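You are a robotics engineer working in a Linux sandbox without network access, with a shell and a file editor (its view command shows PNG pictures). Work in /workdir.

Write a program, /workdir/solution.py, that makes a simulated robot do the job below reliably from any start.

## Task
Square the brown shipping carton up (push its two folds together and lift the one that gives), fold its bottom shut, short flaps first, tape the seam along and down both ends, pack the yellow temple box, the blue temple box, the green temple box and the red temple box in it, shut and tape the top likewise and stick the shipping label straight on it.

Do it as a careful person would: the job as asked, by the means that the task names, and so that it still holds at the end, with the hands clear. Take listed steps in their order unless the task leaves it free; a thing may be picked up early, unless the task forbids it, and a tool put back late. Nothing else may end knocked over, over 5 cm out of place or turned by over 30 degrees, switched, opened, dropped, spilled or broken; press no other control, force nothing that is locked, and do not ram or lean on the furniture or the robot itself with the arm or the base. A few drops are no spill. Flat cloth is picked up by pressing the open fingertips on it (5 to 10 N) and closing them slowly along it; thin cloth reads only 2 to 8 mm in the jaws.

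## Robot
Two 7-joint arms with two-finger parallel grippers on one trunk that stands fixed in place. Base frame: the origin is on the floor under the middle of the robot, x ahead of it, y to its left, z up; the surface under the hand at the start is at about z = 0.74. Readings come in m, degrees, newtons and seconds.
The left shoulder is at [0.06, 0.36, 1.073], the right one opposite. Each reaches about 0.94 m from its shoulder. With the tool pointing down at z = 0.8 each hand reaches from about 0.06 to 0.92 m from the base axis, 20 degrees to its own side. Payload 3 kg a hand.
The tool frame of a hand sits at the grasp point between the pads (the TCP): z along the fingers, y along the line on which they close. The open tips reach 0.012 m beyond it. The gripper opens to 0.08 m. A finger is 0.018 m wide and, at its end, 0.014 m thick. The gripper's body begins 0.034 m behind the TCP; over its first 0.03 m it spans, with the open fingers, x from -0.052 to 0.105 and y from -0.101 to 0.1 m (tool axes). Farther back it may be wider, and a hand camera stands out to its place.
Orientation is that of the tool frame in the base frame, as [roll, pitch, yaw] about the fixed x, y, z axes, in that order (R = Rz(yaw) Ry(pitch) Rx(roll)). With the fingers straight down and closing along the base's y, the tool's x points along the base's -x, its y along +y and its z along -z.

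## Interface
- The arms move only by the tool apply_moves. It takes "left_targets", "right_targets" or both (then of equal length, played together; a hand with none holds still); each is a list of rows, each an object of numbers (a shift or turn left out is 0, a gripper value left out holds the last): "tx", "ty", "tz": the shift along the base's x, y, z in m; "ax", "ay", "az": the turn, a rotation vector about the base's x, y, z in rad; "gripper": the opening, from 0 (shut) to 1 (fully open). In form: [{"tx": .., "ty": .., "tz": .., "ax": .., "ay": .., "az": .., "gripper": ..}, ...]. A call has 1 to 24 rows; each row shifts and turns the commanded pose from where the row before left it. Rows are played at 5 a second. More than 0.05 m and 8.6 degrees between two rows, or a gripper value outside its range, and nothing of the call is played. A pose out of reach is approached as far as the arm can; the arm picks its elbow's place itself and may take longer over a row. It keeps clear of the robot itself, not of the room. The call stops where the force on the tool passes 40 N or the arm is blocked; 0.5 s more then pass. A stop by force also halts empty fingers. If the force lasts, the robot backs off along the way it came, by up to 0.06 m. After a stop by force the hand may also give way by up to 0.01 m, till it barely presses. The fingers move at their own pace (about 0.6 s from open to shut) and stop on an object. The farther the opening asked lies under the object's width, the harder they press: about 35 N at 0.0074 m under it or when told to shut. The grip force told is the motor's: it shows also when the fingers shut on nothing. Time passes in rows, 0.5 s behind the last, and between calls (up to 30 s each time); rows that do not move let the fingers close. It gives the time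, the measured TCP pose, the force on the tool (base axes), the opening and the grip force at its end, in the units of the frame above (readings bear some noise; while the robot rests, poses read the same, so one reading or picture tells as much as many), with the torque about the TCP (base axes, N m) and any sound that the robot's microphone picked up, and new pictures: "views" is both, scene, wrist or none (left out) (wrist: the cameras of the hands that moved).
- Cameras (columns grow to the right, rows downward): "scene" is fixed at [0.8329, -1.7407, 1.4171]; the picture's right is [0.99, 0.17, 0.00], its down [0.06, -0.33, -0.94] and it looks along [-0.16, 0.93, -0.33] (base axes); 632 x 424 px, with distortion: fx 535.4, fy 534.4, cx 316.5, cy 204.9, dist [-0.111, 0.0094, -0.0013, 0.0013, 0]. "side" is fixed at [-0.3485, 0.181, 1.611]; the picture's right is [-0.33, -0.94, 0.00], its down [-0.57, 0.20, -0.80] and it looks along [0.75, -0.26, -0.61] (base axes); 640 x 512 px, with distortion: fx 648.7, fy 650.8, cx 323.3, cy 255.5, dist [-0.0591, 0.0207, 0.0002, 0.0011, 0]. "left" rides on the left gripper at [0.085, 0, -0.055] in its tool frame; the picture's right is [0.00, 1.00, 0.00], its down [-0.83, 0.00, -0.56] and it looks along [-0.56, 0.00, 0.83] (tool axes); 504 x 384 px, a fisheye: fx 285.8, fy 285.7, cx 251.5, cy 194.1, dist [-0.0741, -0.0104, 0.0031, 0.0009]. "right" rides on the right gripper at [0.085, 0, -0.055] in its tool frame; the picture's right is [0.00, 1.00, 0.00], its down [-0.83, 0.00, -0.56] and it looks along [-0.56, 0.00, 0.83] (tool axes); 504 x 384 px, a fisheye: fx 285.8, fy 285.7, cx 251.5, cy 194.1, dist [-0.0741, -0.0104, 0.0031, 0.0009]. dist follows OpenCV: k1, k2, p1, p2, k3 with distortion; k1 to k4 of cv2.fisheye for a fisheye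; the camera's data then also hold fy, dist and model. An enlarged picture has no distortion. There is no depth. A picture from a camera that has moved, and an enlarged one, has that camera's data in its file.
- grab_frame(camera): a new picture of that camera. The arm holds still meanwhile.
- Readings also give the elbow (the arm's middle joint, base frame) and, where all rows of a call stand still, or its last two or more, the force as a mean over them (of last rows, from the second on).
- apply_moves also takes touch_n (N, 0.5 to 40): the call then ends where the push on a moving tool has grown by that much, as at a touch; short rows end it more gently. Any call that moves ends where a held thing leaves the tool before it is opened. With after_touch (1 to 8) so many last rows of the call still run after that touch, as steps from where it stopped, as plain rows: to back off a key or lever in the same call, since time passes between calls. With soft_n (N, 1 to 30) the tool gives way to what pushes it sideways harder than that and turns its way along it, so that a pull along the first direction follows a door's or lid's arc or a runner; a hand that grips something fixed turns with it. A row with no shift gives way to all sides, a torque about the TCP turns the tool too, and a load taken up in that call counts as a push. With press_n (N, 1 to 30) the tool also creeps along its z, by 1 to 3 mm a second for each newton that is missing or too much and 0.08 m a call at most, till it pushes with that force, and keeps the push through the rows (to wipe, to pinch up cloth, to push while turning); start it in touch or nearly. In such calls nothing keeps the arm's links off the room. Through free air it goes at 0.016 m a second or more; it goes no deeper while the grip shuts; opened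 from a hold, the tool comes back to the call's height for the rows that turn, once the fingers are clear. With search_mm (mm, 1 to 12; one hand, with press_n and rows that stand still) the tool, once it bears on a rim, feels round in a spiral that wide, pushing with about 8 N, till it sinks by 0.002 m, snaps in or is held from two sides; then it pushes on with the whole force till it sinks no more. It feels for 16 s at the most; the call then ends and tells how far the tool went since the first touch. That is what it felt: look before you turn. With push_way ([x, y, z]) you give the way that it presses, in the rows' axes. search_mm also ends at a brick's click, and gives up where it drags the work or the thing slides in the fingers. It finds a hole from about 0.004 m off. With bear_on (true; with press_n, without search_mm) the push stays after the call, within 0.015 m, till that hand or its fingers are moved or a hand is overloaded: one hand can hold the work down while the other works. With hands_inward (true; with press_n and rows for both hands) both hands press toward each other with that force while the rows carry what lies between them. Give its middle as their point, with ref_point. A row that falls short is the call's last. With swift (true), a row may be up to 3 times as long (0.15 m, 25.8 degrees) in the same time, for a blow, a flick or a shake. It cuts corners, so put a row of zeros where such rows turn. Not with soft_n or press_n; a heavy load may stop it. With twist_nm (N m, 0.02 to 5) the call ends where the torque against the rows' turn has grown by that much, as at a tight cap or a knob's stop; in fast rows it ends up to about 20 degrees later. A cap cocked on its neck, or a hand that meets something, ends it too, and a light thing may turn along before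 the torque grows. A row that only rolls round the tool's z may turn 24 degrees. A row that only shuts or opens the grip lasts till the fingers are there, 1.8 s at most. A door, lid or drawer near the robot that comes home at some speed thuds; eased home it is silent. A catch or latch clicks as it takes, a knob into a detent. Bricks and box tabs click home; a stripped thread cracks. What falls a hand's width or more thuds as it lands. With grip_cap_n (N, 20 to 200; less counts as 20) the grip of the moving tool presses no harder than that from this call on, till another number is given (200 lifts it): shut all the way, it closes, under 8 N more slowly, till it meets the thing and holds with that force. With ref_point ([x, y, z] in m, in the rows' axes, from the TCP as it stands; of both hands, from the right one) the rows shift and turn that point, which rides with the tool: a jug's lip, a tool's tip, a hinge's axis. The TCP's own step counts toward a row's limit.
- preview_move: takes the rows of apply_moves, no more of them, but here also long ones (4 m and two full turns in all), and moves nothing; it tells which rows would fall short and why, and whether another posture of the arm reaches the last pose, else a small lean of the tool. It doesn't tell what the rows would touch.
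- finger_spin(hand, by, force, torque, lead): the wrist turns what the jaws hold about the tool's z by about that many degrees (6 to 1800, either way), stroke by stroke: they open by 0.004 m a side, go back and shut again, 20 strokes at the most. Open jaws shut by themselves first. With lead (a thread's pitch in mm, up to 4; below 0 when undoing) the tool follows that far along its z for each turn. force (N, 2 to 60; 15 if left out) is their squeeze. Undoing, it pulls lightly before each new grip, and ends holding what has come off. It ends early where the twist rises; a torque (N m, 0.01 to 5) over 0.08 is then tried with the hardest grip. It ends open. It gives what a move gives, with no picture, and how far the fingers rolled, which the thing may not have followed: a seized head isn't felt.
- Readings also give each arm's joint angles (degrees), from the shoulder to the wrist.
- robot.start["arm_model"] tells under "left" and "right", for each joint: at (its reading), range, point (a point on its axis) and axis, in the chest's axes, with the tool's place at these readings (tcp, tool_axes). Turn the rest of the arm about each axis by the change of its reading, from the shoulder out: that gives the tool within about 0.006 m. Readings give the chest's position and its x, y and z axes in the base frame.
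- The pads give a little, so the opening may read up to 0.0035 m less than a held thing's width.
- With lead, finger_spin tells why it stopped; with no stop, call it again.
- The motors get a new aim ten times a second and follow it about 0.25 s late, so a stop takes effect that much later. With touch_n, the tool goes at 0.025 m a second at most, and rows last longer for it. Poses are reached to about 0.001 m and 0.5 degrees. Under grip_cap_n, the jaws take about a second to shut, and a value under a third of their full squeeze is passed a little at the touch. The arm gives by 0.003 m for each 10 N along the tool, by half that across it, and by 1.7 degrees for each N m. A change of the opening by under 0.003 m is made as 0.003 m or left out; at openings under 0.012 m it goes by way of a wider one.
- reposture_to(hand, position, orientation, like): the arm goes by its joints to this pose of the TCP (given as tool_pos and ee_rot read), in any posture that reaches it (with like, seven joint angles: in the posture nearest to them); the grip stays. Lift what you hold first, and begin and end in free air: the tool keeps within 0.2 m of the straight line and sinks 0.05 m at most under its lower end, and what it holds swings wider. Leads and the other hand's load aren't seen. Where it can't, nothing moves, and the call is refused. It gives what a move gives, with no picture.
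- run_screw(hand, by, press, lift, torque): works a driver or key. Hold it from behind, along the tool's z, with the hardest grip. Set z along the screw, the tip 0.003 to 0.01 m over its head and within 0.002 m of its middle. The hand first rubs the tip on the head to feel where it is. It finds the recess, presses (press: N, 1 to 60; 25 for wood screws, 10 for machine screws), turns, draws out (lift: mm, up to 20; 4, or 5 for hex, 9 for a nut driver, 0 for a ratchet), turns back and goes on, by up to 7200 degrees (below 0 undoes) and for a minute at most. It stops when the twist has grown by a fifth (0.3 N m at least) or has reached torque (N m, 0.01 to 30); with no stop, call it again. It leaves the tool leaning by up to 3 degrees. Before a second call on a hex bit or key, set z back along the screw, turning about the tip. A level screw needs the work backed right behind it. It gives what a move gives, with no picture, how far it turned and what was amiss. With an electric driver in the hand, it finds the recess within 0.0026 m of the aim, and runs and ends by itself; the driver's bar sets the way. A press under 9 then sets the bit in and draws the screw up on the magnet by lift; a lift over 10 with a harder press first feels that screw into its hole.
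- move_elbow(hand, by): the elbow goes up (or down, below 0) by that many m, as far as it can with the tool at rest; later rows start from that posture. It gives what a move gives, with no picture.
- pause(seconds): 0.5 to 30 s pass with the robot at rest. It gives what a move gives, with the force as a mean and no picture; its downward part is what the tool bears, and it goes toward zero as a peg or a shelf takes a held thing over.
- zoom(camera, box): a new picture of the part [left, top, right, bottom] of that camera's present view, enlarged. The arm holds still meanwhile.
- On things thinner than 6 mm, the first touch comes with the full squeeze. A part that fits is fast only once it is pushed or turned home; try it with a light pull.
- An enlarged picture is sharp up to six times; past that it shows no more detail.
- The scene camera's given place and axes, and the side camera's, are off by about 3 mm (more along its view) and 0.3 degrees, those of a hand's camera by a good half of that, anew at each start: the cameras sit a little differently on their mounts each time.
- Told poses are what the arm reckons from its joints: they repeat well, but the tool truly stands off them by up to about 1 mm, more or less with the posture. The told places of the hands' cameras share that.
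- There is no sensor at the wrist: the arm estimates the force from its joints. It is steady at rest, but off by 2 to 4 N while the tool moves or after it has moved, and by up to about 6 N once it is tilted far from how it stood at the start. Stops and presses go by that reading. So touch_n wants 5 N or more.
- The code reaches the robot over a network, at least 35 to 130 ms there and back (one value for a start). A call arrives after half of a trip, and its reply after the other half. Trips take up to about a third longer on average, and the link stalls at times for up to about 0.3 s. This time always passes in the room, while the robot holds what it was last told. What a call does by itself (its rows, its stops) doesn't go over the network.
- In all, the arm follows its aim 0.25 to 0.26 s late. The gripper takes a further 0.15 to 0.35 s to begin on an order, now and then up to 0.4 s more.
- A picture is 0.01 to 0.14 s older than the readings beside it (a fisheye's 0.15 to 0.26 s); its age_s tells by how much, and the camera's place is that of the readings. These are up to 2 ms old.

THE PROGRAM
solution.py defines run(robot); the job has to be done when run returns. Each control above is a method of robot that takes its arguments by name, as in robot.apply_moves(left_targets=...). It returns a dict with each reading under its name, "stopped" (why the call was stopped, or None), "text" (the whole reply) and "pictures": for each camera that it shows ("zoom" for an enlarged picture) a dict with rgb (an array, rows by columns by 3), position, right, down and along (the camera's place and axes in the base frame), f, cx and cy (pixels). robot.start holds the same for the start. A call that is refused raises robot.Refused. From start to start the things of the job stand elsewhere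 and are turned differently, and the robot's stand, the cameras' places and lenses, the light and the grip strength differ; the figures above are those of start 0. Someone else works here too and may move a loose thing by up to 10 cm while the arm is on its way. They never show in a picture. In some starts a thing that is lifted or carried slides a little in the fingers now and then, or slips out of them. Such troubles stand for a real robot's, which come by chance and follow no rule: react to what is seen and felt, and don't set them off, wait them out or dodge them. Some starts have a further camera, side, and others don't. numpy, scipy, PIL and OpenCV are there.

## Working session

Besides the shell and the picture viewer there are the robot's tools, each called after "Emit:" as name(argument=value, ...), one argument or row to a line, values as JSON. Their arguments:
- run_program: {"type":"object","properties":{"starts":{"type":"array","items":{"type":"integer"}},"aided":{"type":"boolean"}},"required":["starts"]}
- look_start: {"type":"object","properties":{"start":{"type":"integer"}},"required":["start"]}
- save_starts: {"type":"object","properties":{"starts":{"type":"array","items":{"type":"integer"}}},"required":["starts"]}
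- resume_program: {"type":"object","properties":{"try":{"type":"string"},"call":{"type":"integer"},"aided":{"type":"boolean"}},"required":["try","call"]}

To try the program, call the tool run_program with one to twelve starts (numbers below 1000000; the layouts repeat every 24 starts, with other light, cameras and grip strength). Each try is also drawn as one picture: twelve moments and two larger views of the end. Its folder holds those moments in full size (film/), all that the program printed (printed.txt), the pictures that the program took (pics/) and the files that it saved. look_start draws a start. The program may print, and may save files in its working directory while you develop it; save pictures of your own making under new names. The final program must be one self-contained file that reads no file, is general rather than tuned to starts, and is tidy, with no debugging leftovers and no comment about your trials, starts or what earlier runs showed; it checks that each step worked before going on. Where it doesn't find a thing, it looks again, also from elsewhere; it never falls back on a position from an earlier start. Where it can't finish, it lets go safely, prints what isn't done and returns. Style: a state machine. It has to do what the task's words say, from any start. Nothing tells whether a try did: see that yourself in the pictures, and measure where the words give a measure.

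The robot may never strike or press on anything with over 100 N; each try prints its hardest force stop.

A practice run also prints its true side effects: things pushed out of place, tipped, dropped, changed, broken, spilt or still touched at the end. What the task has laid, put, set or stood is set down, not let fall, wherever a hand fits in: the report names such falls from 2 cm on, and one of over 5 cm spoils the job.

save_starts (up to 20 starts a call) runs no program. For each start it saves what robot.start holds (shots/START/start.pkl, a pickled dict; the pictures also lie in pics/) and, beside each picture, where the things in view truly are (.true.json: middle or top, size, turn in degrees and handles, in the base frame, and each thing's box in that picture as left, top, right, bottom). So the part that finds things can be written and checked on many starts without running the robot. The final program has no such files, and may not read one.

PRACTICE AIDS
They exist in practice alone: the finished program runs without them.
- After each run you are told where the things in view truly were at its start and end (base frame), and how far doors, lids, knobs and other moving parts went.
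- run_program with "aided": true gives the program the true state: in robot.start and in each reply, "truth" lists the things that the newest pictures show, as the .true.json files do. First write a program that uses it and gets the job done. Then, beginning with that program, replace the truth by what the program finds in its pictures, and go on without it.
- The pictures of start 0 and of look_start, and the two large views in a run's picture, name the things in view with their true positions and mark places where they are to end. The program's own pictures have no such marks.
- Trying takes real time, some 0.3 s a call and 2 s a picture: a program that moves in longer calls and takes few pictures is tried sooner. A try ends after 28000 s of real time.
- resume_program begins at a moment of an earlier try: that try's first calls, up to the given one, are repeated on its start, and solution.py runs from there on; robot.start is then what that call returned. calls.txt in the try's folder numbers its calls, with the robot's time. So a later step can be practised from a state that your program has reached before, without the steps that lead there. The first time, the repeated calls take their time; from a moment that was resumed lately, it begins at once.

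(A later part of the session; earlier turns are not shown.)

```bash
cd /workdir; cat src/10_geometry.py src/40_arms.py
```

```text
"""Erect, tape, pack, seal and label a shipping carton with two arms.

The job is a state machine (class Job). Everything is found with the hand cameras, by fitting
the outlines of simple solid models to the colours in the pictures. Units: m, degrees, N.
"""
import collections
import contextlib
import functools
import itertools
import re

import cv2
import numpy as np
from scipy.spatial.transform import Rotation

TABLE_Z = 0.74
SHOULDER = {"left": np.array([0.06, 0.36, 1.073]), "right": np.array([0.06, -0.36, 1.073])}
OTHER = {"left": "right", "right": "left"}


class Trouble(Exception):
    """A step did not go as it should."""


# ---------------------------------------------------------------- geometry

X, Y, Z = EYE = np.eye(3)


def vec(*values):
    return np.array(values, float)


def unit(v):
    return v / np.linalg.norm(v)


def sin(degrees):
    return np.sin(np.radians(degrees))


def cos(degrees):
    return np.cos(np.radians(degrees))


def bearing(v):
    return np.degrees(np.arctan2(v[1], v[0]))


def wrap(angle, period=360):
    return (angle + period / 2) % period - period / 2


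def rot(axis, degrees):
    k = np.array([[0, -axis[2], axis[1]], [axis[2], 0, -axis[0]], [-axis[1], axis[0], 0]])
    return EYE + sin(degrees) * k + (1 - cos(degrees)) * k @ k


def aim(yaw, pitch=0, roll=0):
    """Tool axes: fingers down, leaning by pitch toward yaw and by roll to the left of it.
    The hand camera is on the side away from yaw."""
    return rot(Z, yaw) @ rot(Y, -pitch) @ rot(X, roll) @ np.diag([-1.0, 1.0, -1.0])


class Pose:
    """A place and an orientation. Called with local coordinates, it gives the parent's."""

    def __init__(self, p=(0, 0, 0), R=EYE):
        self.p, self.R = np.array(p, float), R

    def __call__(self, *point):
        return np.asarray(point if len(point) == 3 else point[0], float) @ self.R.T + self.p

    def __matmul__(self, inner):
        return Pose(self(inner.p), self.R @ inner.R)

    def local(self, points):
        return (np.asarray(points) - self.p) @ self.R

    def inverse(self):
        return Pose(-self.p @ self.R, self.R.T)

    def at(self, x, y, z, R=EYE, point=(0, 0, 0)):
        """The pose with the local axes R whose own `point` lies at the local place x, y, z."""
        return self @ Pose(vec(x, y, z) - R @ point, R)

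    def moved(self, shift):
        return Pose(self.p + shift, self.R)

    @property
    def yaw(self):
        return bearing(self.R[:, 0])


def on_table(x, y, yaw, height=0.0):
    return Pose((x, y, TABLE_Z + height), rot(Z, yaw))


def turn_between(a, b):
    return Rotation.from_matrix(b.R @ a.R.T).as_rotvec()


def between(a, b, share):
    return Pose(a.p + share * (b.p - a.p), Rotation.from_rotvec(share * turn_between(a, b)).as_matrix() @ a.R)


CORNERS = np.array(list(itertools.product((0, 1), repeat=3)))


class Block:
    """A cuboid from low to high in the axes of a pose."""

    def __init__(self, pose, low, high):
        self.pose, self.low, self.high = pose, np.array(low, float), np.array(high, float)

    def corners(self):
        return self.pose(self.low + CORNERS * (self.high - self.low))

    def distance(self, points):
        """Signed distance of the nearest of the points; below 0 is inside."""
        p = self.pose.local(points)
        d = np.maximum(self.low - p, p - self.high)
        return (np.linalg.norm(np.maximum(d, 0), axis=1) + np.minimum(d.max(axis=1), 0)).min()

    def skin(self, spacing=0.012):
        counts = np.ceil((self.high - self.low) / spacing).astype(int) + 1
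        grid = np.array(list(itertools.product(*[np.linspace(0, 1, n) for n in counts])))
        return self.pose(self.low + grid[((grid == 0) | (grid == 1)).any(axis=1)] * (self.high - self.low))


def cylinder(pose, x, y, radius, half):
    return pose([(x + radius * cos(a), y + radius * sin(a), z) for a in range(0, 360, 15) for z in (-half, half)])


# ---------------------------------------------------------------- the arms

class Arms:
    """The robot's controls, by poses instead of rows."""

    def __init__(self, robot):
        self.robot, self.now, self.sounds = robot, dict(robot.start), ""
        self.target = {hand: self.pose(hand) for hand in SHOULDER}
        self.white = {hand: white_of(robot.start["pictures"][hand]) for hand in SHOULDER}

    def call(self, control, **arguments):
        try:
            reply = getattr(self.robot, control)(**arguments)
        except self.robot.Refused as refusal:
            raise Trouble(f"the robot refused {control}: {refusal}") from None
        self.now.update(reply)
        self.sounds += f" {reply.get('heard') or ''}"
        return reply

    def pose(self, hand):
        R = Rotation.from_euler("xyz", self.now[hand + "_ee_rot"], degrees=True).as_matrix()
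        return Pose(self.now[hand + "_tool_pos"], R)

    def force(self, hand):
        return np.array(self.now[hand + "_ft_force"])

    def opening(self, hand):
        return self.now[hand + "_width"]

    def joints(self, hand):
        return self.now[hand + "_joint angles"]

    def holds_board(self, hand):
        return 0.0015 < self.opening(hand) < 0.009

    def listen(self):
        """What the microphone picked up since it was last asked."""
        sounds, self.sounds = self.sounds, ""
        return sounds

    def move(self, step=0.04, turn=7.0, rest=0, jaws=None, left=None, right=None, leeway=0.003, **options):
        """Lead the hands through their poses, both in step, by at most `step` and `turn` a row.
        `jaws` gives openings to take on the way, `leeway` how far a row may be out of reach.
        True if a touch that was asked for ended it."""
        paths = {hand: path if isinstance(path, list) else [path]
                 for hand, path in (("left", left), ("right", right)) if path is not None}
        rows, at = {hand: [] for hand in paths}, dict(self.target)
        for i in range(max(map(len, paths.values()))):
            goals = {hand: path[min(i, len(path) - 1)] for hand, path in paths.items()}
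            legs = {hand: np.r_[goal.p - at[hand].p, turn_between(at[hand], goal)] for hand, goal in goals.items()}
            count = int(max(max(np.linalg.norm(leg[:3]) / step, np.degrees(np.linalg.norm(leg[3:])) / turn)
                            for leg in legs.values()) * 0.9999) + 1
            for hand, leg in legs.items():
                row = dict(zip(("tx", "ty", "tz", "ax", "ay", "az"), map(float, leg / count)))
                rows[hand] += [dict(row) for _ in range(count)]
            at.update(goals)
        for hand in paths:
            rows[hand] += [{"tx": 0.0} for _ in range(rest)]
            if jaws and hand in jaws:
                rows[hand][0]["gripper"] = float(np.clip(jaws[hand] / STROKE, 0, 1))
        total, misses = len(next(iter(rows.values()))), []
        for first in range(0, total, 24):
            reply = self.call("apply_moves", **{f"{h}_targets": rows[h][first:first + 24] for h in rows}, **options)
            misses += [max(float(metres), float(degrees) * 0.001) for metres, degrees in
                       re.findall(r"short by ([\d.]+) m and ([\d.]+) degrees", reply["text"])]
            if reply["stopped"] or max(misses, default=0) > leeway:
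                self.settle(*paths)
                if "touch_n" in options and "changed" in (reply["stopped"] or ""):
                    return True
                raise Trouble(reply["stopped"] or "a pose is out of reach")
        self.target = at
        if misses:
            self.settle(*paths)
        return False

    def settle(self, *hands):
        """Go on from where the hands truly are."""
        self.target.update({hand: self.pose(hand) for hand in hands})

    def fly(self, **arguments):
        """A move that ends in free air."""
        self.move(leeway=0.03, **arguments)
        self.settle(*[hand for hand in SHOULDER if arguments.get(hand) is not None
                      and np.linalg.norm(self.pose(hand).p - self.target[hand].p) > 0.003])

    def grip(self, **openings):
        """Set the jaws, and wait till they are there."""
        self.call("apply_moves", **{f"{hand}_targets": [{"gripper": float(np.clip(opening / STROKE, 0, 1))}]
                                    for hand, opening in openings.items()})

    def reposture(self, hand, pose, like, halvings=2):
        """Go by the joints to a pose; where the robot finds no way, by way of a pose halfway."""
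        angles = Rotation.from_matrix(pose.R).as_euler("xyz", degrees=True)
        try:
            reply = self.call("reposture_to", hand=hand, position=pose.p.tolist(), orientation=angles.tolist(),
                              like=[float(angle) for angle in like])
        except Trouble:
            if not halvings:
                raise
            halfway = between(self.pose(hand), pose, 0.5).moved(Z * 0.03)
            self.reposture(hand, halfway, np.add(self.joints(hand), like) / 2, halvings - 1)
            return self.reposture(hand, pose, like, halvings - 1)
        self.settle(hand)
        if reply["stopped"]:
            raise Trouble(reply["stopped"])
        self.target[hand] = pose

    def shot(self, hand, last_row=FINGER_ROW):
        picture = self.call("grab_frame", camera=hand)["pictures"][hand]
        other = self.pose(OTHER[hand])
        hiding = [Block(b.pose, b.low - 0.008, b.high + 0.008).corners()
                  for b in hand_blocks(other, self.opening(OTHER[hand]))]
        joints = (other(0, 0, -0.2), np.array(self.now[OTHER[hand] + "_elbow"]))
        hiding.append(np.vstack([joint + (CORNERS - 0.5) * 0.17 for joint in joints]))
        return Shot(picture, self.white[hand], hiding, last_row)
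```

```bash
cd /workdir; cat src/50_job.py
```

```text
# ---------------------------------------------------------------- the job

STEPS = ("square the carton", "fold its bottom", "tape its bottom", "pack the boxes", "fold its top", "tape its top",
         "put the tape gun back", "stick the label on straight")
PARKED = {"left": Pose((0.30, 0.26, 1.14), aim(-45)), "right": Pose((0.50, -0.50, 1.12), aim(20))}
PARKED_POSTURE = {"left": (23, -57, 0, 155, 0, 82, -22), "right": (-17, -17, 0, 130, 0, 67, -38)}
OVERVIEW = {"left": Pose((0.39, 0.03, 1.10), aim(-45)), "right": Pose((0.62, -0.36, 1.19), aim(45, -5))}
NEAR, RIGHT, FAR, LEFT = range(4)
UNBENT = (0.3, 0.3, 0.3, 0.3)                   # how far flaps that were never folded may lean
SHUT = (1, 0, 1, 0)                             # and how far those that are held or taped shut
TAKING_GUN = (10, 66, -35, 65, 75, 48, 95)      # a posture of the right arm


def ramp(x, start, end):
    return float(np.clip((x - start) / (end - start), 0, 1))


def require(condition, complaint):
    if not condition:
        raise Trouble(complaint)


class Job:
    """Each state is a method that does one step, checks it and names the next state."""

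    def __init__(self, robot):
        self.arms, self.to_do = Arms(robot), list(STEPS)
        self.table = self.flat = self.carton = self.label = self.gun = None
        self.gun_home = self.gun_place = None
        self.shear, self.boxes, self.held, self.slot, self.roomy = 2, {}, None, 0.0, True
        self.grip, self.since_rip, self.taped, self.strips = None, [], False, 0
        self.bite = self.idle = self.depth = 0.0
        self.clamped = self.label_held = False

    def done(self, step):
        self.to_do = [other for other in self.to_do if other != step]

    def park(self, *hands):
        """Bring hands that are in free air to rest beside the work, with the elbows up."""
        for hand in hands:
            self.arms.reposture(hand, PARKED[hand], PARKED_POSTURE[hand])

    # ---- looking

    def obstacles(self, but=None):
        """The loose things on the table, the feeder and the stand of the packing leaflet."""
        stand = self.table.at(self.table.local(SHOULDER["left"])[0] + 0.66, 0.338, 0, rot(X, -16))
        return ([block for colour, block in self.boxes.items() if colour != but]
                + feeder_blocks(self.label) + gun_blocks(self.gun) + [Block(stand, (0, 0, 0), (0.55, 0.1, 0.37))])

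    def survey(self):
        """Find the flat carton, the table's edge, the tape gun, the label and the boxes."""
        arms, boxes = self.arms, {}
        flat = table = gun = label = None
        for dx, dy in ((0, 0), (0.06, -0.06), (-0.06, -0.04), (0.0, 0.08)):
            arms.fly(right=OVERVIEW["right"].moved((dx, dy, 0)), left=OVERVIEW["left"].moved((dx, dy / 2, 0)), rest=1)
            right, left = arms.shot("right"), arms.shot("left")
            flat = flat or find_flat_carton(right, right.pose.p)
            if flat is None:
                continue
            table = table or find_table(right, flat)
            gun = gun or find_gun(right, flat(0.42, 0, 0), 0.35)
            for shot in (left, right):
                label = label or find_label(shot, flat(-0.25, 0.2, 0), 0.3, FEEDER_TOP, flat.yaw + 90)
                for colour in PACKING_ORDER:
                    boxes[colour] = boxes.get(colour) or find_box(shot, colour, flat.at(-0.2, 0, 0), 0.38, postures=[BOX])
            if table and gun and label and all(boxes.values()):
                self.flat, self.table, self.label, self.boxes = flat, table, label, boxes
                self.gun = self.gun_home = gun
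                return "open_tube"
        raise Trouble("not all the things of the job can be seen")

    def review_boxes(self):
        """Someone may have moved a box meanwhile; the left hand looks at them again."""
        self.arms.fly(left=OVERVIEW["left"], rest=1)
        shot = self.arms.shot("left")
        self.boxes = {colour: find_box(shot, colour, block.pose, 0.18, postures=[BOX]) or block
                      for colour, block in self.boxes.items()}

    def take_viewpoints(self, middle):
        """Both hands look at a point: the right one from the front, the left one from the left."""
        yaw = self.table.yaw
        self.arms.fly(right=looking_at(middle, 0.42, aim(yaw + 80, 5)),
                      left=looking_at(middle, 0.46, aim(yaw, 25)), rest=1)
        return [self.arms.shot(hand) for hand in SHOULDER]

    def see_lying(self, shots, spread=0.012):
        sights = carton_sights(shots, self.flat(0.08, 0, 0.03), 0.29)
        found, score = fit(sights, lambda q: corners_of(lying_carton(on_table(*q[:3]), abs(q[3]))),
                           (*self.flat.p[:2], self.flat.yaw, self.shear), (spread, spread, 3, 2 + self.shear / 3))
        require(score > 0.5, "the lying carton is not where it was")
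        self.flat, self.shear = on_table(*found[:3]), abs(found[3]) if abs(found[3]) > 4.5 else 2

    def see_carton(self, shots=None, spread=0.012, shear=1.0, flaps=(3, 3, 3, 3)):
        """Measure the standing carton, starting from what is expected of it."""
        old = self.carton
        shots = shots or self.take_viewpoints(old.pose(0, 0, old.crease - 0.02))

        def carton(q):
            return Carton(on_table(*q[:3]), old.upright, q[3], q[4:])

        sights = carton_sights(shots, old.pose(0, 0, old.waist + 0.02), 0.25 + spread)
        for widen in (1, 3):
            found, score = fit(sights, lambda q: corners_of(carton(q).boards()),
                               (*old.pose.p[:2], old.pose.yaw, old.shear, *old.flaps),
                               (spread * widen, spread * widen, 3 * widen, shear, *flaps),
                               pull=vec(0, 0, 0, 40, 40, 40, 40, 40))
            if score > 0.5:
                self.carton = carton(found)
                return self.carton
        raise Trouble("the standing carton is not where it was")

    # ---- erecting the carton

    def squeeze_poses(self, y, shear, give=0.0):
        """Both hands at the folds of the lying carton while it is opened to a shear. Late in the
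        stroke the left fold is lifted too, so that the rising wall clears the left hand."""
        late = ramp(shear, 35, 70)
        tilt = 9.5 * late
        left = self.flat.at(LONG * (0.5 - cos(tilt)) - 0.001, y, LONG * sin(tilt) + 0.005,
                            aim(0, 28 * late), TOE - Z * 0.004)
        right = self.flat.at(LONG / 2 + SHORT * cos(shear - tilt) + BOARD * sin(shear) + give, y,
                             BOARD + SHORT * sin(shear - tilt),
                             aim(0, 16 - 14 * late, 6 - 6 * late), HEEL - Z * 0.0055)
        return left, right

    def open_tube(self):
        """Push the two folds together and lift the one that gives."""
        arms, skin, others = self.arms, hand_skin(0), self.obstacles()

        def room(y):
            poses = [pose.moved(self.flat.R[:, 0] * shift) for shear in (2, 50, 84)
                     for pose, shift in zip(self.squeeze_poses(y, shear), (-0.005, 0.008))]
            return min(min(clearance(pose(skin), others) for pose in poses), 0.012) - 0.05 * abs(y + 0.01)

        for _ in range(3):
            planned, y = self.flat, max(np.arange(-0.035, 0.036, 0.005), key=room)
            left, right = self.squeeze_poses(y, self.shear)
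            along = self.flat.R[:, 0]
            arms.fly(left=left.moved(Z * 0.13), right=right.moved(Z * 0.13), jaws={"left": 0, "right": 0}, rest=1)
            self.see_lying([arms.shot(hand) for hand in SHOULDER])
            if np.linalg.norm(self.flat.p - planned.p) < 0.01:
                break
        left, right = self.squeeze_poses(y, self.shear)
        low = 0.012 + 0.03 * sin(self.shear)      # coming from over the carton, the left fingers clear their place
        arms.move(left=[left.moved(Z * z + along * x) for x, z in ((0.023, 0.05), (0.023, low), (-0.007, low))],
                  right=[right.moved(Z * z + along * 0.007) for z in (0.05, 0.012)], step=0.015)
        arms.move(left=[left.moved(-along * 0.005), left], right=right.moved(along * 0.007), step=0.002)
        free = arms.force("right") - arms.force("left")
        for give in np.arange(-0.003, -0.02, -0.002):
            arms.move(right=right.moved(along * give), step=0.002)
            if (arms.force("right") - arms.force("left") - free) @ along > 18:
                break
        stroke = [self.squeeze_poses(y, s, give + 0.005 * ramp(s, 20, 50))
                  for s in (5, 10, 20, 35, 45, 55, 65, 75, 84, 70, 55, 45)]
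        left, right = map(list, zip(*stroke))
        left.append(left[-1].moved(Z * 0.01 - along * 0.008))
        right += [self.squeeze_poses(y, s, give + more)[1] for s, more in ((35, 0.016), (28, 0.032))]
        arms.move(left=left[:9], right=right[:9], step=0.009, turn=3)
        arms.move(left=left[9:], right=right[9:], step=0.012, turn=4)
        arms.fly(left=left[-1].moved(Z * 0.16 - along * 0.01), right=right[-1].moved(Z * 0.14 + along * 0.02))
        self.shear = 32
        self.see_lying(self.take_viewpoints(self.flat(0.075, 0, 0.04)))
        require(self.shear > 17, "the carton did not stay open")
        return "stand_up"

    def stand_up(self):
        """Pinch the upper bottom flap and swing the carton onto its top flaps."""
        arms, flat = self.arms, self.flat
        x, height = SHORT / 2 * cos(self.shear) + 0.015, 1.5 * BOARD + SHORT * sin(self.shear)
        half = WALL / 2 + FLAP
        length = 2 * half - 0.011
        middle_y = np.clip(flat.local(self.table(self.table.local(flat(x, 0, 0))[0], 0.15, 0))[1], -0.09, 0.06)

        def holding(y, z, pitch):
            return flat.at(x, y, z, aim(0, 0, 90 - pitch))

        pitch = next(p for p in range(28, 50, 2) if height + 0.035 * sin(p) - 0.101 * cos(p) > 0.008 or p == 48)
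        pinch = holding(half - length, height, pitch)
        back = -flat.R[:, 1]
        arms.fly(right=flat.at(x, -0.2, 0.26, aim(0, 0, 20)), jaws={"right": 0.036})
        arms.reposture("right", pinch.moved(back * 0.06 + Z * 0.07), (-50, 25, 35, 134, 95, 36, -60))
        arms.move(right=[pinch.moved(back * 0.045 + Z * 0.012), pinch], step=0.015)
        shear = self.shear + 9      # lifted, the tube opens further
        foot, height = middle_y - SHORT / 2 * sin(shear), 1.5 * BOARD + SHORT * sin(shear)
        swing = [holding(half + (foot - half) * ramp(t, pitch, 90) - length * cos(t) + height * sin(t),
                         length * sin(t) + height * cos(t) + 0.028 * ramp(t, pitch, 70), max(pitch, t))
                 for t in (4, 14, 24, pitch - 4, 52, 62, 75, 90)]
        arms.grip(right=0.015)      # shut at once, the slanting jaws would crease the flap
        for pose in swing[:4]:
            with contextlib.suppress(Trouble):      # the robot halts where the flap comes loose between the jaws
                arms.move(right=pose, step=0.012)
        arms.grip(right=0)
        require(arms.holds_board("right"), "the flap is not in the jaws")
        arms.move(right=swing[4:], step=0.025, turn=5)
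        arms.move(right=swing[-1].moved(-Z * 0.032), step=0.002, touch_n=6)
        arms.grip(right=0.036)
        arms.fly(right=swing[-1].moved(Z * 0.05))
        self.carton = Carton(flat.at(x - 0.015, middle_y, 0), False, shear + 8)
        self.see_carton(shear=6)
        return "square"

    def work_poses(self):
        """Places for folding and taping, the best for both hands' reach first."""
        start = self.table.local(SHOULDER["left"])[0] + 0.81
        return [self.table.at(start + shift, 0.133, 0, rot(Z, -15)) for shift in np.arange(0, 0.12, 0.01)]

    def work_pose(self):
        outline = Block(Pose(), (-LONG / 2, -SHORT / 2, 0), (LONG / 2, SHORT / 2, 0.03)).skin()
        poses = self.work_poses()
        return next((pose for pose in poses if clearance(pose(outline), self.obstacles()) > 0.018), poses[-1])

    def square(self):
        """Take both short flaps and bend the carton past square, so that it springs back to it."""
        self.review_boxes()
        arms, carton, goal = self.arms, self.carton, self.work_pose()
        rim = carton.crease - INSET + FLAP

        def holding(pose, shear, z, offset):
            across = vec(cos(shear), sin(shear), 0)
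            half = vec(LONG / 2 + BOARD / 2 * sin(shear), -BOARD / 2 * cos(shear), 0) - 0.01 * across
            middle = Z * (rim - 0.005 + z) - offset * across
            return pose.at(*(middle - half), aim(shear - 180, -19)), pose.at(*(middle + half), aim(shear, 10))

        offset = next(e for e in np.arange(0, 0.06, 0.01)
                      if slack("left", holding(carton.pose, carton.shear, 0.045, e)[0]) > 0.012 or e > 0.045)
        aloft = self.work_poses()[0].at(-offset, 0.01, 0)

        def holding_between(a, b, share, shear, z=0.045):
            pose = on_table(*(a.p + share * (b.p - a.p))[:2], a.yaw + share * wrap(b.yaw - a.yaw))
            return holding(pose, shear, z, offset)

        left, right = holding(carton.pose, carton.shear, 0, offset)
        over = left.moved(Z * 0.05 - left.R[:, 2] * 0.03)
        arms.fly(left=[Pose(over.p + Z * 0.05 - self.table.R[:, 0] * 0.15, aim(self.table.yaw - 80)), over],
                 right=[right.moved(Z * 0.12 + self.table.R[:, 0] * 0.03), right.moved(Z * 0.06)],
                 jaws={"left": 0.034, "right": 0.034})
        arms.move(left=[left.moved(Z * 0.03), left], right=[right.moved(Z * 0.03), right], step=0.015)
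        arms.grip(left=0, right=0)
        require(all(map(arms.holds_board, SHOULDER)), "a short flap is not in the jaws")
        path = [holding_between(carton.pose, aloft, ramp(s, carton.shear, 90), s)
                for s in np.linspace(carton.shear, 137, 12)]
        path += [holding_between(aloft, goal, ramp(s, 115, 88), s) for s in (125, 110, 98, 88)]
        path += [holding(goal, 88, z, offset) for z in (0.008, 0)]
        left, right = map(list, zip(*path))
        arms.move(left=left, right=right, step=0.015, turn=5)
        arms.grip(left=0.034, right=0.034)
        arms.fly(left=left[-1].moved(Z * 0.06), right=right[-1].moved(Z * 0.06))
        arms.fly(left=Pose(left[-1].p + Z * 0.12 - self.table.R[:, 0] * 0.12, aim(self.table.yaw - 60)),
                 right=right[-1].moved(Z * 0.18))
        self.carton = Carton(goal, False, 88)
        require(self.see_carton(shear=4).shear > 80, "the carton is not square")
        self.done("square the carton")
        return "fold_short_flaps"

    # ---- folding

    def fold_short_flaps(self):
        """Lead each short flap in by its rim, so far that it stays nearly shut."""
        arms = self.arms
        for side, flap in ((1, RIGHT), (-1, LEFT)):
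            carton = self.carton
            if carton.flaps[flap] > 62:
                continue

            def pressing(angle):
                reach, out = (FLAP - 0.002, 0.008) if angle <= 90 else (0.059, -FINGER)
                return carton.pose.at(side * (LONG / 2 + 0.0015 - reach * sin(angle) + out), y,
                                      carton.crease - INSET + reach * cos(angle) + 0.002 * sin(angle), aim(90, -12), TIP)

            first = carton.flaps[flap]
            y = 0.017 + FLAP / 2 * (sin(carton.flaps[NEAR]) - sin(carton.flaps[FAR]))      # between the long flaps
            arms.fly(left=PARKED["left"], right=pressing(first).moved(Z * (0.12 - FLAP * cos(first))),
                     jaws={"right": 0}, rest=1)
            arms.move(right=[pressing(first).moved(Z * 0.008), pressing(first)], step=0.006)
            arms.move(right=[pressing(a) for a in (8, 16, 24, 35, 45) if a > first] or pressing(first), step=0.009)
            require(not arms.move(right=[pressing(a) for a in (55, 65, 78, 90) if a > first], step=0.005, touch_n=13),
                    "the hand does not pass between the long flaps")
            arms.move(right=[pressing(a) for a in (100, 110, 120, 130, 134 if carton.upright else 138)], step=0.005, touch_n=12)
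            arms.move(right=arms.target["right"].moved(Z * 0.07), step=0.015)
            arms.fly(right=pressing(90).moved(Z * 0.14))
            carton.flaps[flap] = 72
            self.see_carton(flaps=[10 if i == flap else 3 for i in range(4)])
            require(self.carton.flaps[flap] > 62, "a short flap did not stay down")
        return "fold_long_flaps"

    def fold_long_flaps(self):
        """Hold the short flaps down, fold the long ones over them and keep the seam shut."""
        arms, carton = self.arms, self.carton
        at, crease, hinge = carton.pose.at, carton.crease, SHORT / 2 + BOARD / 2

        def pushing_far(angle):
            return at(-0.102, hinge - 0.058 * sin(angle) + 0.002 * cos(angle) + FINGER,
                      crease + 0.058 * cos(angle) + 0.002 * sin(angle), aim(0, 55), HEEL)

        def pressing_near(angle):
            return at(0.03, (FLAP - 0.002) * sin(angle) - hinge - 0.004,
                      crease + (FLAP - 0.002) * cos(angle) + 0.002 * sin(angle), aim(90), TIP)

        lean, hold = min(carton.flaps[FAR], 0) - 12, at(0, -0.04, crease - 0.006, aim(90), TIP)
        arms.fly(right=hold.moved(Z * 0.125), left=at(-0.26, 0.06, crease + 0.15, aim(0, 45)),
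                 jaws={"right": STROKE, "left": 0}, rest=1)
        arms.move(right=hold.moved(Z * 0.04), step=0.02)
        arms.move(right=hold, step=0.008)
        arms.move(left=[pushing_far(lean).moved(carton.pose.R @ vec(-0.068, 0, 0.022)), pushing_far(lean)], step=0.025)
        arms.move(left=[pushing_far(a) for a in (0, 10, 20, 30, 45, 60, 75, 90)]
                  + [at(-0.102, 0.0425, crease - 0.0025, aim(0, 55), HEEL)], step=0.008)
        require(arms.force("left")[2] < 20, "the far flap does not go down")
        arms.fly(right=hold.moved(Z * 0.125), step=0.03)
        arms.move(right=[pressing_near(0).moved(Z * 0.035), pressing_near(0).moved(Z * 0.008)],
                  jaws={"right": 0}, step=0.015, rest=2)
        arms.move(right=[pressing_near(a) for a in (0, 8, 16, 24, 35, 45, 55, 65, 78, 90)]
                  + [at(0.03, 0, crease - 0.001, aim(90), TIP)], step=0.007)
        arms.move(left=[at(-0.102, 0.04, crease + 0.028, aim(0, 55), HEEL), self.holding_seam(0.03)],
                  jaws={"left": 0.048}, step=0.015, rest=2)
        arms.move(left=self.holding_seam(-0.008), step=0.007)
        arms.move(right=at(0.04, 0, crease + 0.06, aim(90)))
        carton.flaps[:], self.taped, self.strips = 90, False, 0
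        self.see_shut_carton()
        self.done("fold its top" if carton.upright else "fold its bottom")
        return "find_gun_home"

    def see_shut_carton(self):
        """Measure the shut carton with the right hand alone; the left one may be holding it."""
        pose = self.carton.pose
        self.arms.fly(right=looking_at(pose(0.04, 0, self.carton.crease), 0.3, aim(pose.yaw + 90, 20)), rest=1)
        self.see_carton([self.arms.shot("right")], spread=0.006, flaps=SHUT)

    def holding_seam(self, height):
        """The left hand's open fingers on both long flaps, at their left end."""
        return self.carton.pose.at(-0.1, 0, self.carton.crease + height, aim(0, 50), HEEL)

    def holds_seam(self):
        return np.linalg.norm(self.arms.pose("left").p - self.holding_seam(0).p) < 0.02
```

```bash
cd /workdir; cat src/20_models.py; cat src/90_run.py; cat dev/tail.py
```

```text
# ---------------------------------------------------------------- models

TIP = vec(0, 0, 0.012)             # the end of the fingers, in tool axes
HEEL = vec(0.009, 0, 0.012)        # its edge on the camera's side
TOE = vec(-0.009, 0, 0.012)        # its other edge
FINGER = 0.0135                    # a fingertip's thickness
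CAMERA = vec(0.085, 0, -0.055)
STROKE = 0.08


def hand_blocks(pose, opening):
    blocks = [Block(pose, (-0.03, -0.101, -0.107), (0.03, 0.101, -0.035)),
              Block(pose, (-0.052, -0.03, -0.081), (-0.03, 0.03, -0.044)),
              Block(pose, (0.03, -0.015, -0.083), (0.112, 0.015, -0.048)),
              Block(pose, (-0.045, -0.045, -0.26), (0.045, 0.045, -0.107))]
    for side in (pose, pose.at(0, 0, 0, rot(Z, 180))):
        blocks += [Block(side, (-0.009, opening / 2, -0.012), (0.009, opening / 2 + FINGER, 0.012)),
                   Block(side, (-0.009, opening / 2, -0.035), (0.009, opening / 2 + 0.026, -0.012))]
    return blocks


@functools.cache
def hand_skin(opening):
    return np.vstack([block.skin() for block in hand_blocks(Pose(), opening)])


def slack(hand, pose):
    """How much farther the arm could stretch toward this pose of its tool."""
    flange = pose(0, 0, -0.207) - SHOULDER[hand]
    along = flange @ pose.R[:, 2]
    return 0.70 - np.hypot(along, np.sqrt(max(flange @ flange - along ** 2, 0)) - 0.088)


def wrist_spin(pose):
    """How far the right hand, fingers down, is turned from the middle of its wrist's range."""
    return wrap(bearing(-pose.R[:, 0]) - bearing(pose.p - SHOULDER["right"]) - 45)


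def within_reach(hand, pose, margin=0.015):
    """The pose, drawn toward the shoulder as far as the arm needs it."""
    return pose.moved(unit((SHOULDER[hand] - pose.p) * (1, 1, 0)) * max(margin - slack(hand, pose), 0))


def looking_at(target, distance, R):
    """The tool pose with the axes R whose camera has the target amid its free view."""
    return Pose(target - R @ (CAMERA + distance * vec(-sin(20), 0, cos(20))), R)


def clearance(points, obstacles):
    return min(block.distance(points) for block in obstacles)


# The carton's axes: x along the seam to the right, y away from the robot, z up.
LONG, SHORT = 0.240, 0.170         # inside
WALL, FLAP, BOARD = 0.101, 0.086, 0.0035
INSET = 0.004                      # the short flaps' creases lie this far inside the long ones'
AXIS = 0.075                       # the carton is turned over about an axis this far from its bottom


def tube(pose, shear=90, upper=(0, 0, 0, 0), lower=(0, 0, 0, 0)):
    """The carton's boards around a pose in the middle of its walls. The flaps' angles count
    inward from straight and are listed for the near, right, far and left wall."""
    a, b = X * LONG / 2, vec(cos(shear), sin(shear), 0) * SHORT / 2
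    ring = [-a - b, a - b, a + b, -a + b]
    boards = []
    for i in range(4):
        start, side = ring[i], ring[(i + 1) % 4] - ring[i]
        wall = pose.at(*start, rot(Z, bearing(side)))
        length, half = np.linalg.norm(side), WALL / 2 - INSET * (i % 2)
        boards.append(Block(wall, (0, -BOARD, -half), (length, 0, half)))
        for sign, fold in ((1, upper[i]), (-1, lower[i])):
            crease = wall.at(0, -BOARD / 2, sign * half, rot(X, 90 - sign * (90 + fold)))
            boards.append(Block(crease, (0.002, -BOARD / 2, 0), (length - 0.002, BOARD / 2, FLAP)))
    return boards


def lying_carton(pose, shear):
    """The carton on its long wall, whose middle is the pose, with the bottom flaps to the robot."""
    return tube(pose.at(SHORT / 2 * cos(shear), 0, BOARD + SHORT / 2 * sin(shear), rot(X, 90)), shear)


class Carton:
    """The standing carton: on its top flaps with the bottom up, or upright on its shut bottom."""

    def __init__(self, pose, upright, shear=90, flaps=(0, 0, 0, 0)):
        self.pose, self.upright, self.shear, self.flaps = pose, upright, shear, np.array(flaps, float)
        self.waist = WALL / 2 + (BOARD if upright else FLAP)
        self.crease = self.waist + WALL / 2
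        self.top = self.crease + BOARD / 2

    def boards(self):
        return tube(self.pose.at(0, 0, self.waist), self.shear, self.flaps, [90 * self.upright] * 4)


BOX = vec(0.116, 0.042, 0.034)
BOX_POSTURES = (BOX, BOX[[0, 2, 1]])
PACKING_PITCH = -7                 # leaning so, the hand fits the carton and its wrist clears the flaps
PACKING_ORDER = ("yellow", "blue", "green", "red")


def box_block(pose, size=BOX):
    return Block(pose, size * (-0.5, -0.5, 0), size * (0.5, 0.5, 1))


def box_grip(block, end=0, offset=0.007, pitch=PACKING_PITCH):
    return block.pose.at(0, 0, 0, rot(Z, end)).at(offset, 0, block.high[2] - 0.006, aim(0, pitch))


# The tape gun's axes: x along the handle toward the head, z up as it lies; from the handle's middle.
GUN_HEIGHT = 0.029
ROLLER, ROLLER_RADIUS = vec(0.235, -0.0325, 0), 0.012
GUN_MIDDLE = vec(0.094, 0.018, 0)
GUN_PIVOT = vec(0.16, 0.03, 0)     # it turns about this point when its handle is pushed sideways
GUN_GRIP = Pose((0.045, 0, 0.004), aim(180, -29))    # here the handle's end bears on the hand's body
ROLLER_BITE = 0.0033               # pressed this far, the arm's give bears on the roller with 6 N or more
END = LONG / 2 + BOARD             # the seam's ends


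def gun_shapes(pose):
    return [Block(pose, (-0.06, -0.011, -0.016), (0.065, 0.011, 0.016)).corners(),
            cylinder(pose, 0.130, 0.027, 0.0535, 0.024)]


def gun_red_shapes(pose):
    """The rounded handle and the face of the roll's hub."""
    rounding = [(0.0619 + 0.0077 * cos(t), side * (0.0032 + 0.0077 * cos(t)), 0.0051 + 0.0077 * sin(t))
                for t in (0, 30, 60, 90) for side in (-1, 1)]
    return [pose(rounding + [(-0.06, y, z) for _, y, z in rounding]),
            cylinder(pose.at(0, 0, 0.0229), 0.1315, 0.0268, 0.0364, 0)]


def gun_blocks(pose):
    return [Block(pose, (-0.06, -0.011, -0.03), (0.08, 0.011, 0.016)),
            Block(pose, (0.075, -0.045, -0.03), (0.25, 0.081, 0.028))]


LABEL = vec(0.114, 0.076, 0.0)
FEEDER_TOP = 0.075


def feeder_blocks(label):
    """The feeder and the label on it. The label's x runs along it, away from the free end."""
    return [Block(label, (-0.035, -0.06, -FEEDER_TOP), (0.085, 0.06, 0.002)),
            Block(label, -LABEL / 2 - Z * 0.004, LABEL / 2 + Z * 0.002)]


def pinching(label, x, z):
    """The right hand with one fingertip over the other, x from a label's free end and z above it."""
    return label.at(x - LABEL[0] / 2, 0, z, rot(Z, -90) @ aim(0, 0, 45) @ rot(Z, 180), TIP)


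def corners_of(blocks):
    return [block.corners() for block in blocks]



    # ---- mishaps

    def withdraw(self):
        """Set down the carton if it hangs by a flap, let go of it and bring both hands to rest."""
        arms = self.arms
        arms.settle(*SHOULDER)
        holding = [hand for hand in SHOULDER if arms.holds_board(hand)]
        if holding:
            arms.move(**{hand: arms.target[hand].moved(-Z * 0.05) for hand in holding}, step=0.005, touch_n=6)
            arms.grip(**dict.fromkeys(holding, 0.034))
        arms.fly(**{hand: [within_reach(hand, pose.moved(Z * 0.01 - pose.R[:, 2] * 0.015), 0),
                           within_reach(hand, pose.moved(Z * max(TABLE_Z + 0.34 - pose.p[2], 0.01) - pose.R[:, 2] * 0.03))]
                    for hand, pose in arms.target.items()}, step=0.02)
        self.park("left", "right")

    def recover_erecting(self):
        """See whether the carton lies flat, lies open or stands, and go on from there."""
        self.withdraw()
        last = self.carton or Carton(self.flat.at(SHORT / 2 * cos(self.shear), 0, 0), False, max(self.shear, 30))
        shots = self.take_viewpoints(last.pose(0, 0, 0.08))
        sights = carton_sights(shots, last.pose(0, 0, 0.08), 0.34)
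        lying, lying_score = fit(sights, lambda q: corners_of(lying_carton(on_table(*q[:3]), abs(q[3]))),
                                 (*last.pose(-0.07, 0, 0)[:2], last.pose.yaw, min(self.shear, 30)), (0.05, 0.05, 12, 15), rounds=34)
        standing, score = fit(sights, lambda q: corners_of(Carton(on_table(*q[:3]), False, q[3]).boards()),
                              (*last.pose.p[:2], last.pose.yaw, last.shear), (0.05, 0.05, 12, 20), rounds=34)
        require(max(lying_score, score) > 0.3, "the carton can't be made out")
        if score > lying_score:
            self.carton = Carton(on_table(*standing[:3]), False, standing[3])
            self.see_carton(shear=4, flaps=(8, 8, 8, 8))
            return "square"
        self.carton, self.flat, self.shear = None, on_table(*lying[:3]), abs(lying[3])
        self.see_lying(shots)
        return "stand_up" if self.shear > 17 else "open_tube"

    def recover_folding(self):
        """Measure the carton and its flaps anew."""
        self.withdraw()
        self.carton.flaps[[NEAR, FAR]] /= 2.5
        self.see_carton(spread=0.03, flaps=(20, 15, 20, 15))
        return "fold_short_flaps"

    def recover_carrying(self):
        """Set the carton down if it is still between the hands, and see which way up it stands."""
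        arms = self.arms
        arms.settle(*SHOULDER)
        left, right = arms.target["left"], arms.target["right"]
        along = unit((right.p - left.p) * (1, 1, 0))
        if self.clamped:
            self.clamped = False
            drop = Z * max(min(left.p[2], right.p[2]) - TABLE_Z - AXIS, 0)
            arms.move(left=left.moved(-drop), right=right.moved(-drop), step=0.005, touch_n=6)
            arms.fly(left=arms.target["left"].moved(-along * 0.02), right=arms.target["right"].moved(along * 0.02), step=0.01)
        self.withdraw()
        middle, packed = on_table(*(left.p + right.p)[:2] / 2, bearing(along)), not self.boxes
        for upright, state in ((True, "bring_back" if packed else "check_packing"), (False, "turn_over")):
            for pose in (self.carton.pose, middle):
                self.carton = Carton(pose, upright, 90, [0 if upright else 90] * 4)
                with contextlib.suppress(Trouble):
                    self.see_carton(spread=0.03, flaps=UNBENT)
                    self.park("left", "right")
                    return state
        raise Trouble("the carton has fallen over")

    def recover_labelling(self):
        """Go on from where the label is: on its feeder, in the jaws or on the carton."""
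        self.withdraw()
        if self.label_on_feeder():
            return "take_label"
        self.label_held = not self.label_held      # it is not where it was thought to be
        return "lay_label" if self.label_held else "press_label"

    def give_up(self):
        """Set down what the right hand holds and bring both hands clear."""
        with contextlib.suppress(Trouble):
            state = "recover_taping" if self.holds_gun() else "recover_packing"
            while self.holds_gun() or self.held:
                state = getattr(self, state)()
        with contextlib.suppress(Trouble):
            self.withdraw()


# ---------------------------------------------------------------- the state machine

RECOVERY = {state: recovery for recovery, states in {
    "recover_erecting": ("open_tube", "stand_up", "square"),
    "recover_folding": ("fold_short_flaps", "fold_long_flaps"),
    "recover_taping": ("find_gun_home", "take_gun", "bring_gun", "tape_right_end", "tape_seam", "tape_left_end",
                       "return_gun", "lay_gun_down", "check_tape", "look_again_for_gun"),
    "recover_carrying": ("turn_over", "bring_back"),
    "recover_packing": ("check_packing", "pick_box", "shift_box", "place_box"),
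    "recover_labelling": ("tidy_gun", "take_label", "lay_label", "press_label"),
}.items() for state in (recovery, *states)}
MOST_MISHAPS, MOST_VISITS = 8, 24      # for each kind of recovery, and for each state


def run(robot):
    job, state, visits = Job(robot), "survey", collections.Counter()
    while state:
        visits[state] += 1
        if visits[state] > (MOST_MISHAPS if RECOVERY.get(state) == state else MOST_VISITS):
            state = "give_up"
        try:
            state = getattr(job, state)()
        except Trouble as trouble:
            print(f"{state}: {trouble}")
            state = RECOVERY.get(state, "give_up")
    print("Not done: " + "; ".join(job.to_do) if job.to_do else "The carton is packed, taped and labelled.")


# ======== DEV ========
import pickle, os, glob, time, traceback, sys
np.set_printoptions(precision=3, suppress=True, linewidth=200)
_fit = fit; LOG = [0]
def fit(sights, model, *a, **k):
    r = _fit(sights, model, *a, **k); ims = []
    for v, w in sights:
        im = np.dstack([w * 100 + 128] * 3).astype(np.uint8); im[~v.shown] = (90, 60, 60)
        cs, _ = cv2.findContours(v.outline(model(r[0])), cv2.RETR_LIST, cv2.CHAIN_APPROX_NONE); cv2.drawContours(im, cs, -1, (0, 0, 255), 1)
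        cv2.putText(im, f'{r[1]:.2f}', (5, 25), 0, 0.8, (0, 255, 255), 2); ims.append(im)
    LOG.append(r[1]); cv2.imwrite(f'fit_{D.n:03d}_{len(LOG):03d}.jpg', np.hstack(ims)); return r
class D: heard = ''; n = 0; truth = {}; job = None
class Proxy:
    def __init__(s, r): s._r = r; s.start = r.start; s.Refused = r.Refused
    def __getattr__(s, k):
        def f(**a):
            r = getattr(s._r, k)(**a); D.n += 1; D.heard += ' ' + (r.get('heard') or '')
            for t in r.get('truth') or []: D.truth[t['name'].replace('brown shipping ', '')] = dict(t, n=D.n)
            D.log.write(f"{D.n} {k} t={r.get('t')} " + ' '.join(f"{h[0]}{mm(r[h + '_tool_pos'])} F{mm(r[h + '_ft_force'], 1)} w{r[h + '_width'] * 1000:.1f} q{mm(r[h + '_joint angles'], 1)}" for h in SHOULDER if h + '_width' in r and (h + '_targets' in a or a.get('hand') == h)) + f" {r.get('heard') or ''} {r.get('stopped') or ''} {' '.join(l for l in r.get('text', '').splitlines() if 'out of reach' in l)} | {joints()} {cart() if D.job and D.job.carton else ''}\n"); D.log.flush()
            return r
        return f
def mm(x, k=1000): return '[' + ' '.join(f'{a * k:.0f}' for a in x) + ']'
def joints():
    o = ''
    for n, t in sorted(D.truth.items()):
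        if 'now' in t and abs(t['now']) > 1.5 and 'back wall' not in n and 'right wall' not in n and t['n'] >= D.n - 2:
            w = n.split()[1:]; o += {'back': 'K'}.get(w[0], w[0][0].upper()) + w[1][0] + f"{t['now']:.0f} "
    return o
def rep(tag='', hands=('left', 'right'), pic=None, jt=True):
    j = D.job; a = j.arms
    if pic: a.call('grab_frame', camera=pic)
    K = j.carton.pose if j.carton else j.flat or Pose()
    print(' ', D.n, tag, joints() if jt else '', ' '.join(f"{h[0]}{mm(K.local(a.pose(h).p))} F{mm(a.force(h) @ K.R, 1)} w{a.opening(h) * 1000:.0f} e{np.linalg.norm(a.pose(h).p - a.target[h].p) * 1000:.0f}" for h in hands), flush=True)
_see = Job.see_carton
def see(s, *a, **k):
    old = s.carton
    try: return _see(s, *a, **k)
    finally:
        c = s.carton; o = f"  {D.n} see d{mm(old.pose.local(c.pose.p)[:2])} y{c.pose.yaw:.1f} sh{c.shear:.0f} fl{mm(c.flaps, 1)} s{LOG[-1]:.2f}"
        t = D.truth.get('carton')
        if t and t['n'] >= D.n - 2:
            b = vec(cos(c.shear), sin(c.shear), 0) * SHORT / 2 + Y * BOARD / 2; p = c.pose.local(t['centre'])
            o += f" err{mm((p - b * np.sign(p[1]))[:2])} {wrap(t['yaw'] - c.pose.yaw, 180):.1f} " + joints()
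        print(o, flush=True)
Job.see_carton = see
_seel = Job.see_lying
def seel(s, *a, **k):
    old = s.flat
    try: return _seel(s, *a, **k)
    finally:
        t = D.truth.get('carton'); print(f"  {D.n} lying d{mm(old.local(s.flat.p)[:2])} sh{s.shear:.0f} s{LOG[-1]:.2f}", f"err{mm(s.flat.local(t['centre'])[:2])} {t['yaw'] - s.flat.yaw:.1f} " + joints() if t else '', flush=True)
Job.see_lying = seel
def dev_job(robot):
    D.log = open('log.txt', 'w'); robot = Proxy(robot); state = 'survey'
    if RESUME:
        D.n, state, d, ad = pickle.load(open(RESUME, 'rb'))
        def thaw(x):
            if isinstance(x, tuple) and len(x) == 3 and isinstance(x[0], str) and x[0] == 'obj':
                o = object.__new__(globals()[x[1]]); o.__dict__.update(thaw(x[2])); return o
            return {k: thaw(v) for k, v in x.items()} if isinstance(x, dict) else [thaw(v) for v in x] if isinstance(x, list) else x
        robot.start = dict(robot.start, pictures={h: {'rgb': np.ones((384, 504, 3))} for h in SHOULDER})
        job = Job(robot); job.__dict__.update(thaw(d)); now = job.arms.now; job.arms.__dict__.update(thaw(ad)); job.arms.now.update(now)
    else: job = Job(robot)
    for h in SHOULDER:
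        if np.linalg.norm(job.arms.pose(h).p - job.arms.target[h].p) > 0.02: job.arms.settle(h)
    D.job = job; return job, START or state
def save(job, state):
    def freeze(x):
        if isinstance(x, (Pose, Block, Carton)): return ('obj', type(x).__name__, freeze(x.__dict__))
        return {k: freeze(v) for k, v in x.items() if k not in ('pictures', 'truth')} if isinstance(x, dict) else [freeze(v) for v in x] if isinstance(x, list) else x
    pickle.dump((D.n, state, freeze({k: v for k, v in job.__dict__.items() if k != 'arms'}), freeze({k: v for k, v in job.arms.__dict__.items() if k != 'robot'})), open(f'st_{D.n:03d}_{state}.pkl', 'wb'))
QUIET = False; _print = print
def print(*a, **k):
    line = ' '.join(map(str, a)); open('out.txt', 'a').write(line + '\n')
    if not QUIET or 'TROUBLE' in line or ' end ' in line: _print(line[:260] if QUIET else line, flush=True)
def run(robot):
    job, state = dev_job(robot); t0 = time.time(); first = True; visits = collections.Counter()
    while state and hasattr(job, state) and (first or state != STOP):
        visits[state] += 1
        if visits[state] > (4 if RECOVERY.get(state) == state else 14): state = 'give_up'
        save(job, state); print(D.n, state, f"t={job.arms.now['t']:.0f} real={time.time() - t0:.0f}", flush=True); first = False
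        try: state = getattr(job, state)()
        except Trouble as e:
            print(D.n, 'TROUBLE', state, str(e)[:130], [f'{f.name}:{f.lineno}' for f in traceback.extract_tb(sys.exc_info()[2])[1:3]]); rep()
            state = RECOVERY.get(state, 'give_up')
    save(job, state); print(D.n, 'end', state, f"real={time.time() - t0:.0f}", job.to_do, {k: v for k, v in visits.items() if k in ('shift_box', 'take_gun', 'pick_box')})
def zoom_at(cam, P, half=60):
    sys.path.insert(0,'/workdir/dev'); import lib0
    a=D.job.arms; pic=a.call('grab_frame',camera=cam)['pictures'][cam] if cam not in D.__dict__ else getattr(D,cam); setattr(D,cam,pic) if cam in('scene','side') else None
    u,v=lib0.project(pic,P)[0]; H,W=pic['rgb'].shape[:2]; hv=half*H/W
    u=np.clip(u,half,W-half); v=np.clip(v,hv,H-hv); a.call('zoom',camera=cam,box=[int(u-half),int(v-hv),int(u+half),int(v+hv)])
_sg = Job.see_gun
def sg(s):
    g = _sg(s); t = D.truth.get('red tape gun'); h = s.gun_home
    print(f"  {D.n} gun y{g.yaw:.0f} moved{mm(g(GUN_MIDDLE) - h(GUN_MIDDLE))} slack{slack('right', g @ GUN_GRIP) * 1000:.0f} s{LOG[-1]:.2f}", f"err{mm(g.local(t['handles'][0]))} {t['yaw'] - g.yaw:.0f}" if t and t['n'] >= D.n - 1 else '', flush=True); return g
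Job.see_gun = sg
_sh = Job.see_gun_in_hand
def sh(s):
    try: _sh(s)
    finally:
        g = s.arms.pose('right') @ s.grip.inverse(); t = D.truth.get('red tape gun')
        print(f"  {D.n} inhand d{mm(s.grip.p - GUN_GRIP.p)} piv{np.degrees(turn_between(GUN_GRIP, s.grip)[1]):.1f} s{LOG[-1]:.2f} w{s.arms.opening('right') * 1000:.1f} grip{s.arms.now['right_gripper_force']:.0f}", f"err h{mm(g.local(t['handles'][0]))} c{mm(g.local(t['centre']) - GUN_MIDDLE)}" if t and t['n'] >= D.n - 1 else '', flush=True)
Job.see_gun_in_hand = sh
def cart():
    c = D.job.carton; t = D.truth.get('carton')
    if not t or t['n'] < D.n - 2: return ''
    b = Y * (SHORT + BOARD) / 2; p = c.pose.local(t['centre'])
    return f"cart{mm((p - b * np.sign(p[1]))[:2])} {wrap(t['yaw'] - c.pose.yaw, 180):.1f}"
_lt = Job.lay_tape
def lt(s, *st):
    n = D.n; D.heard = ''
    try: return _lt(s, *st)
    finally:
        a = s.arms; K = s.carton.pose; r = s.grip.local(ROLLER)
        print(f"  {n}-{D.n} lay {st[0][0]*1000:.0f}..{st[-1][0]*1000:.0f} depth{s.depth*1000:.1f} w{a.opening('right')*1000:.1f} q{mm(a.joints('right'), 1)} {cart()} {''.join(w[0] for w in D.heard.split())}", flush=True)
Job.lay_tape = lt
_sb = Job.see_boxes
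def sb(s, reach):
    old = dict(getattr(D, 'boxes', {})); r = _sb(s, reach); o = ''; D.boxes = {**old, **{c: s.boxes[c].pose.p for c in r}}
    o += ''.join(f' MOVED {c}{mm(s.boxes[c].pose.p - old[c])}' for c in r if c in old and np.linalg.norm(s.boxes[c].pose.p - old[c]) > 0.015)
    for c in r:
        t = D.truth.get(c + ' temple box'); b = s.boxes[c]
        o += f" {c[0]}{'N' * int(b.high[2] > 0.04)}" + (f"{mm(b.pose.local(t['centre'])[:2])}{wrap(t['yaw'] - b.pose.yaw, 180):.0f}" if t and t['n'] >= D.n - 1 else '')
    print(f"  {D.n} boxes{o}", flush=True); return r
Job.see_boxes = sb
_hb = Job.see_held_box
def hb(s, shot, c):
    try: return _hb(s, shot, c)
    finally:
        t = D.truth.get(c + ' temple box'); h = s.held
        print(f"  {D.n} held c{mm(h.pose(0, 0, h.high[2] / 2))} tilt{np.degrees(np.arcsin(h.pose.R[0, 2])):.0f} s{LOG[-1]:.2f} w{s.arms.opening('right') * 1000:.0f}", f"true{mm(s.arms.pose('right').local(t['centre']))}" if t and t['n'] >= D.n - 1 else '', flush=True)
Job.see_held_box = hb
_li = Job.look_inside
def li(s):
    r = _li(s); K = s.carton.pose
    print(f"  {D.n} inside", ' '.join(c[0] + mm(v) for c, v in r.items()), '| true', ' '.join(f"{c[0]}{mm(K.local(t['centre']))}{wrap(t['yaw'] - K.yaw - 90, 180):.0f}" for c in r for t in [D.truth.get(c + ' temple box')] if t and t['n'] >= D.n - 1), flush=True); return r
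Job.look_inside = li
_ssl = Job.see_stuck_label
def ssl(s):
    r = _ssl(s); t = D.truth.get('shipping label'); K = s.carton.pose
    print(f"  {D.n} stuck {mm(K.local(r.p)[:2])} {wrap(r.yaw - K.yaw, 180):.1f} s{LOG[-1]:.2f}", f"true{mm(K.local(t['centre']))} {wrap(t['yaw'] - D.truth['carton']['yaw'], 90):.0f} tilt{t['tilt']}" if t else ''); return r
Job.see_stuck_label = ssl
_bl = bare_length
def bare_length(shots, c):
    r = _bl(shots, c); print(f"  {D.n} bare {r * 1000:.0f}"); return r
_bo = Job.bear_on
def bo(s, st):
    try: return _bo(s, st)
    finally:
        if st[1] == -90 or st[1] == 90: print(f"    {D.n} bear {st[0] * 1000:.0f} {lag(s, st)} d{s.depth * 1000:.1f}")
def lag(s, st):
    a = s.arms; r = s.grip.local(ROLLER); n = s.carton.pose.R @ vec(sin(st[1]), 0, cos(st[1]))
    return f"lag{(a.pose('right')(r) - a.target['right'](r)) @ n * 1000:.1f} F{a.force('right') @ n:.1f}"
Job.bear_on = bo
_sr = Job.set_roller
def sr(s, st, cant=0):
    old = Job.see_gun_in_hand
    def spy(s): print(f"    {D.n} free {lag(s, st)} cant{cant}"); return old(s)
    Job.see_gun_in_hand = spy
    try: return _sr(s, st, cant)
    finally: Job.see_gun_in_hand = old
Job.set_roller = sr
```

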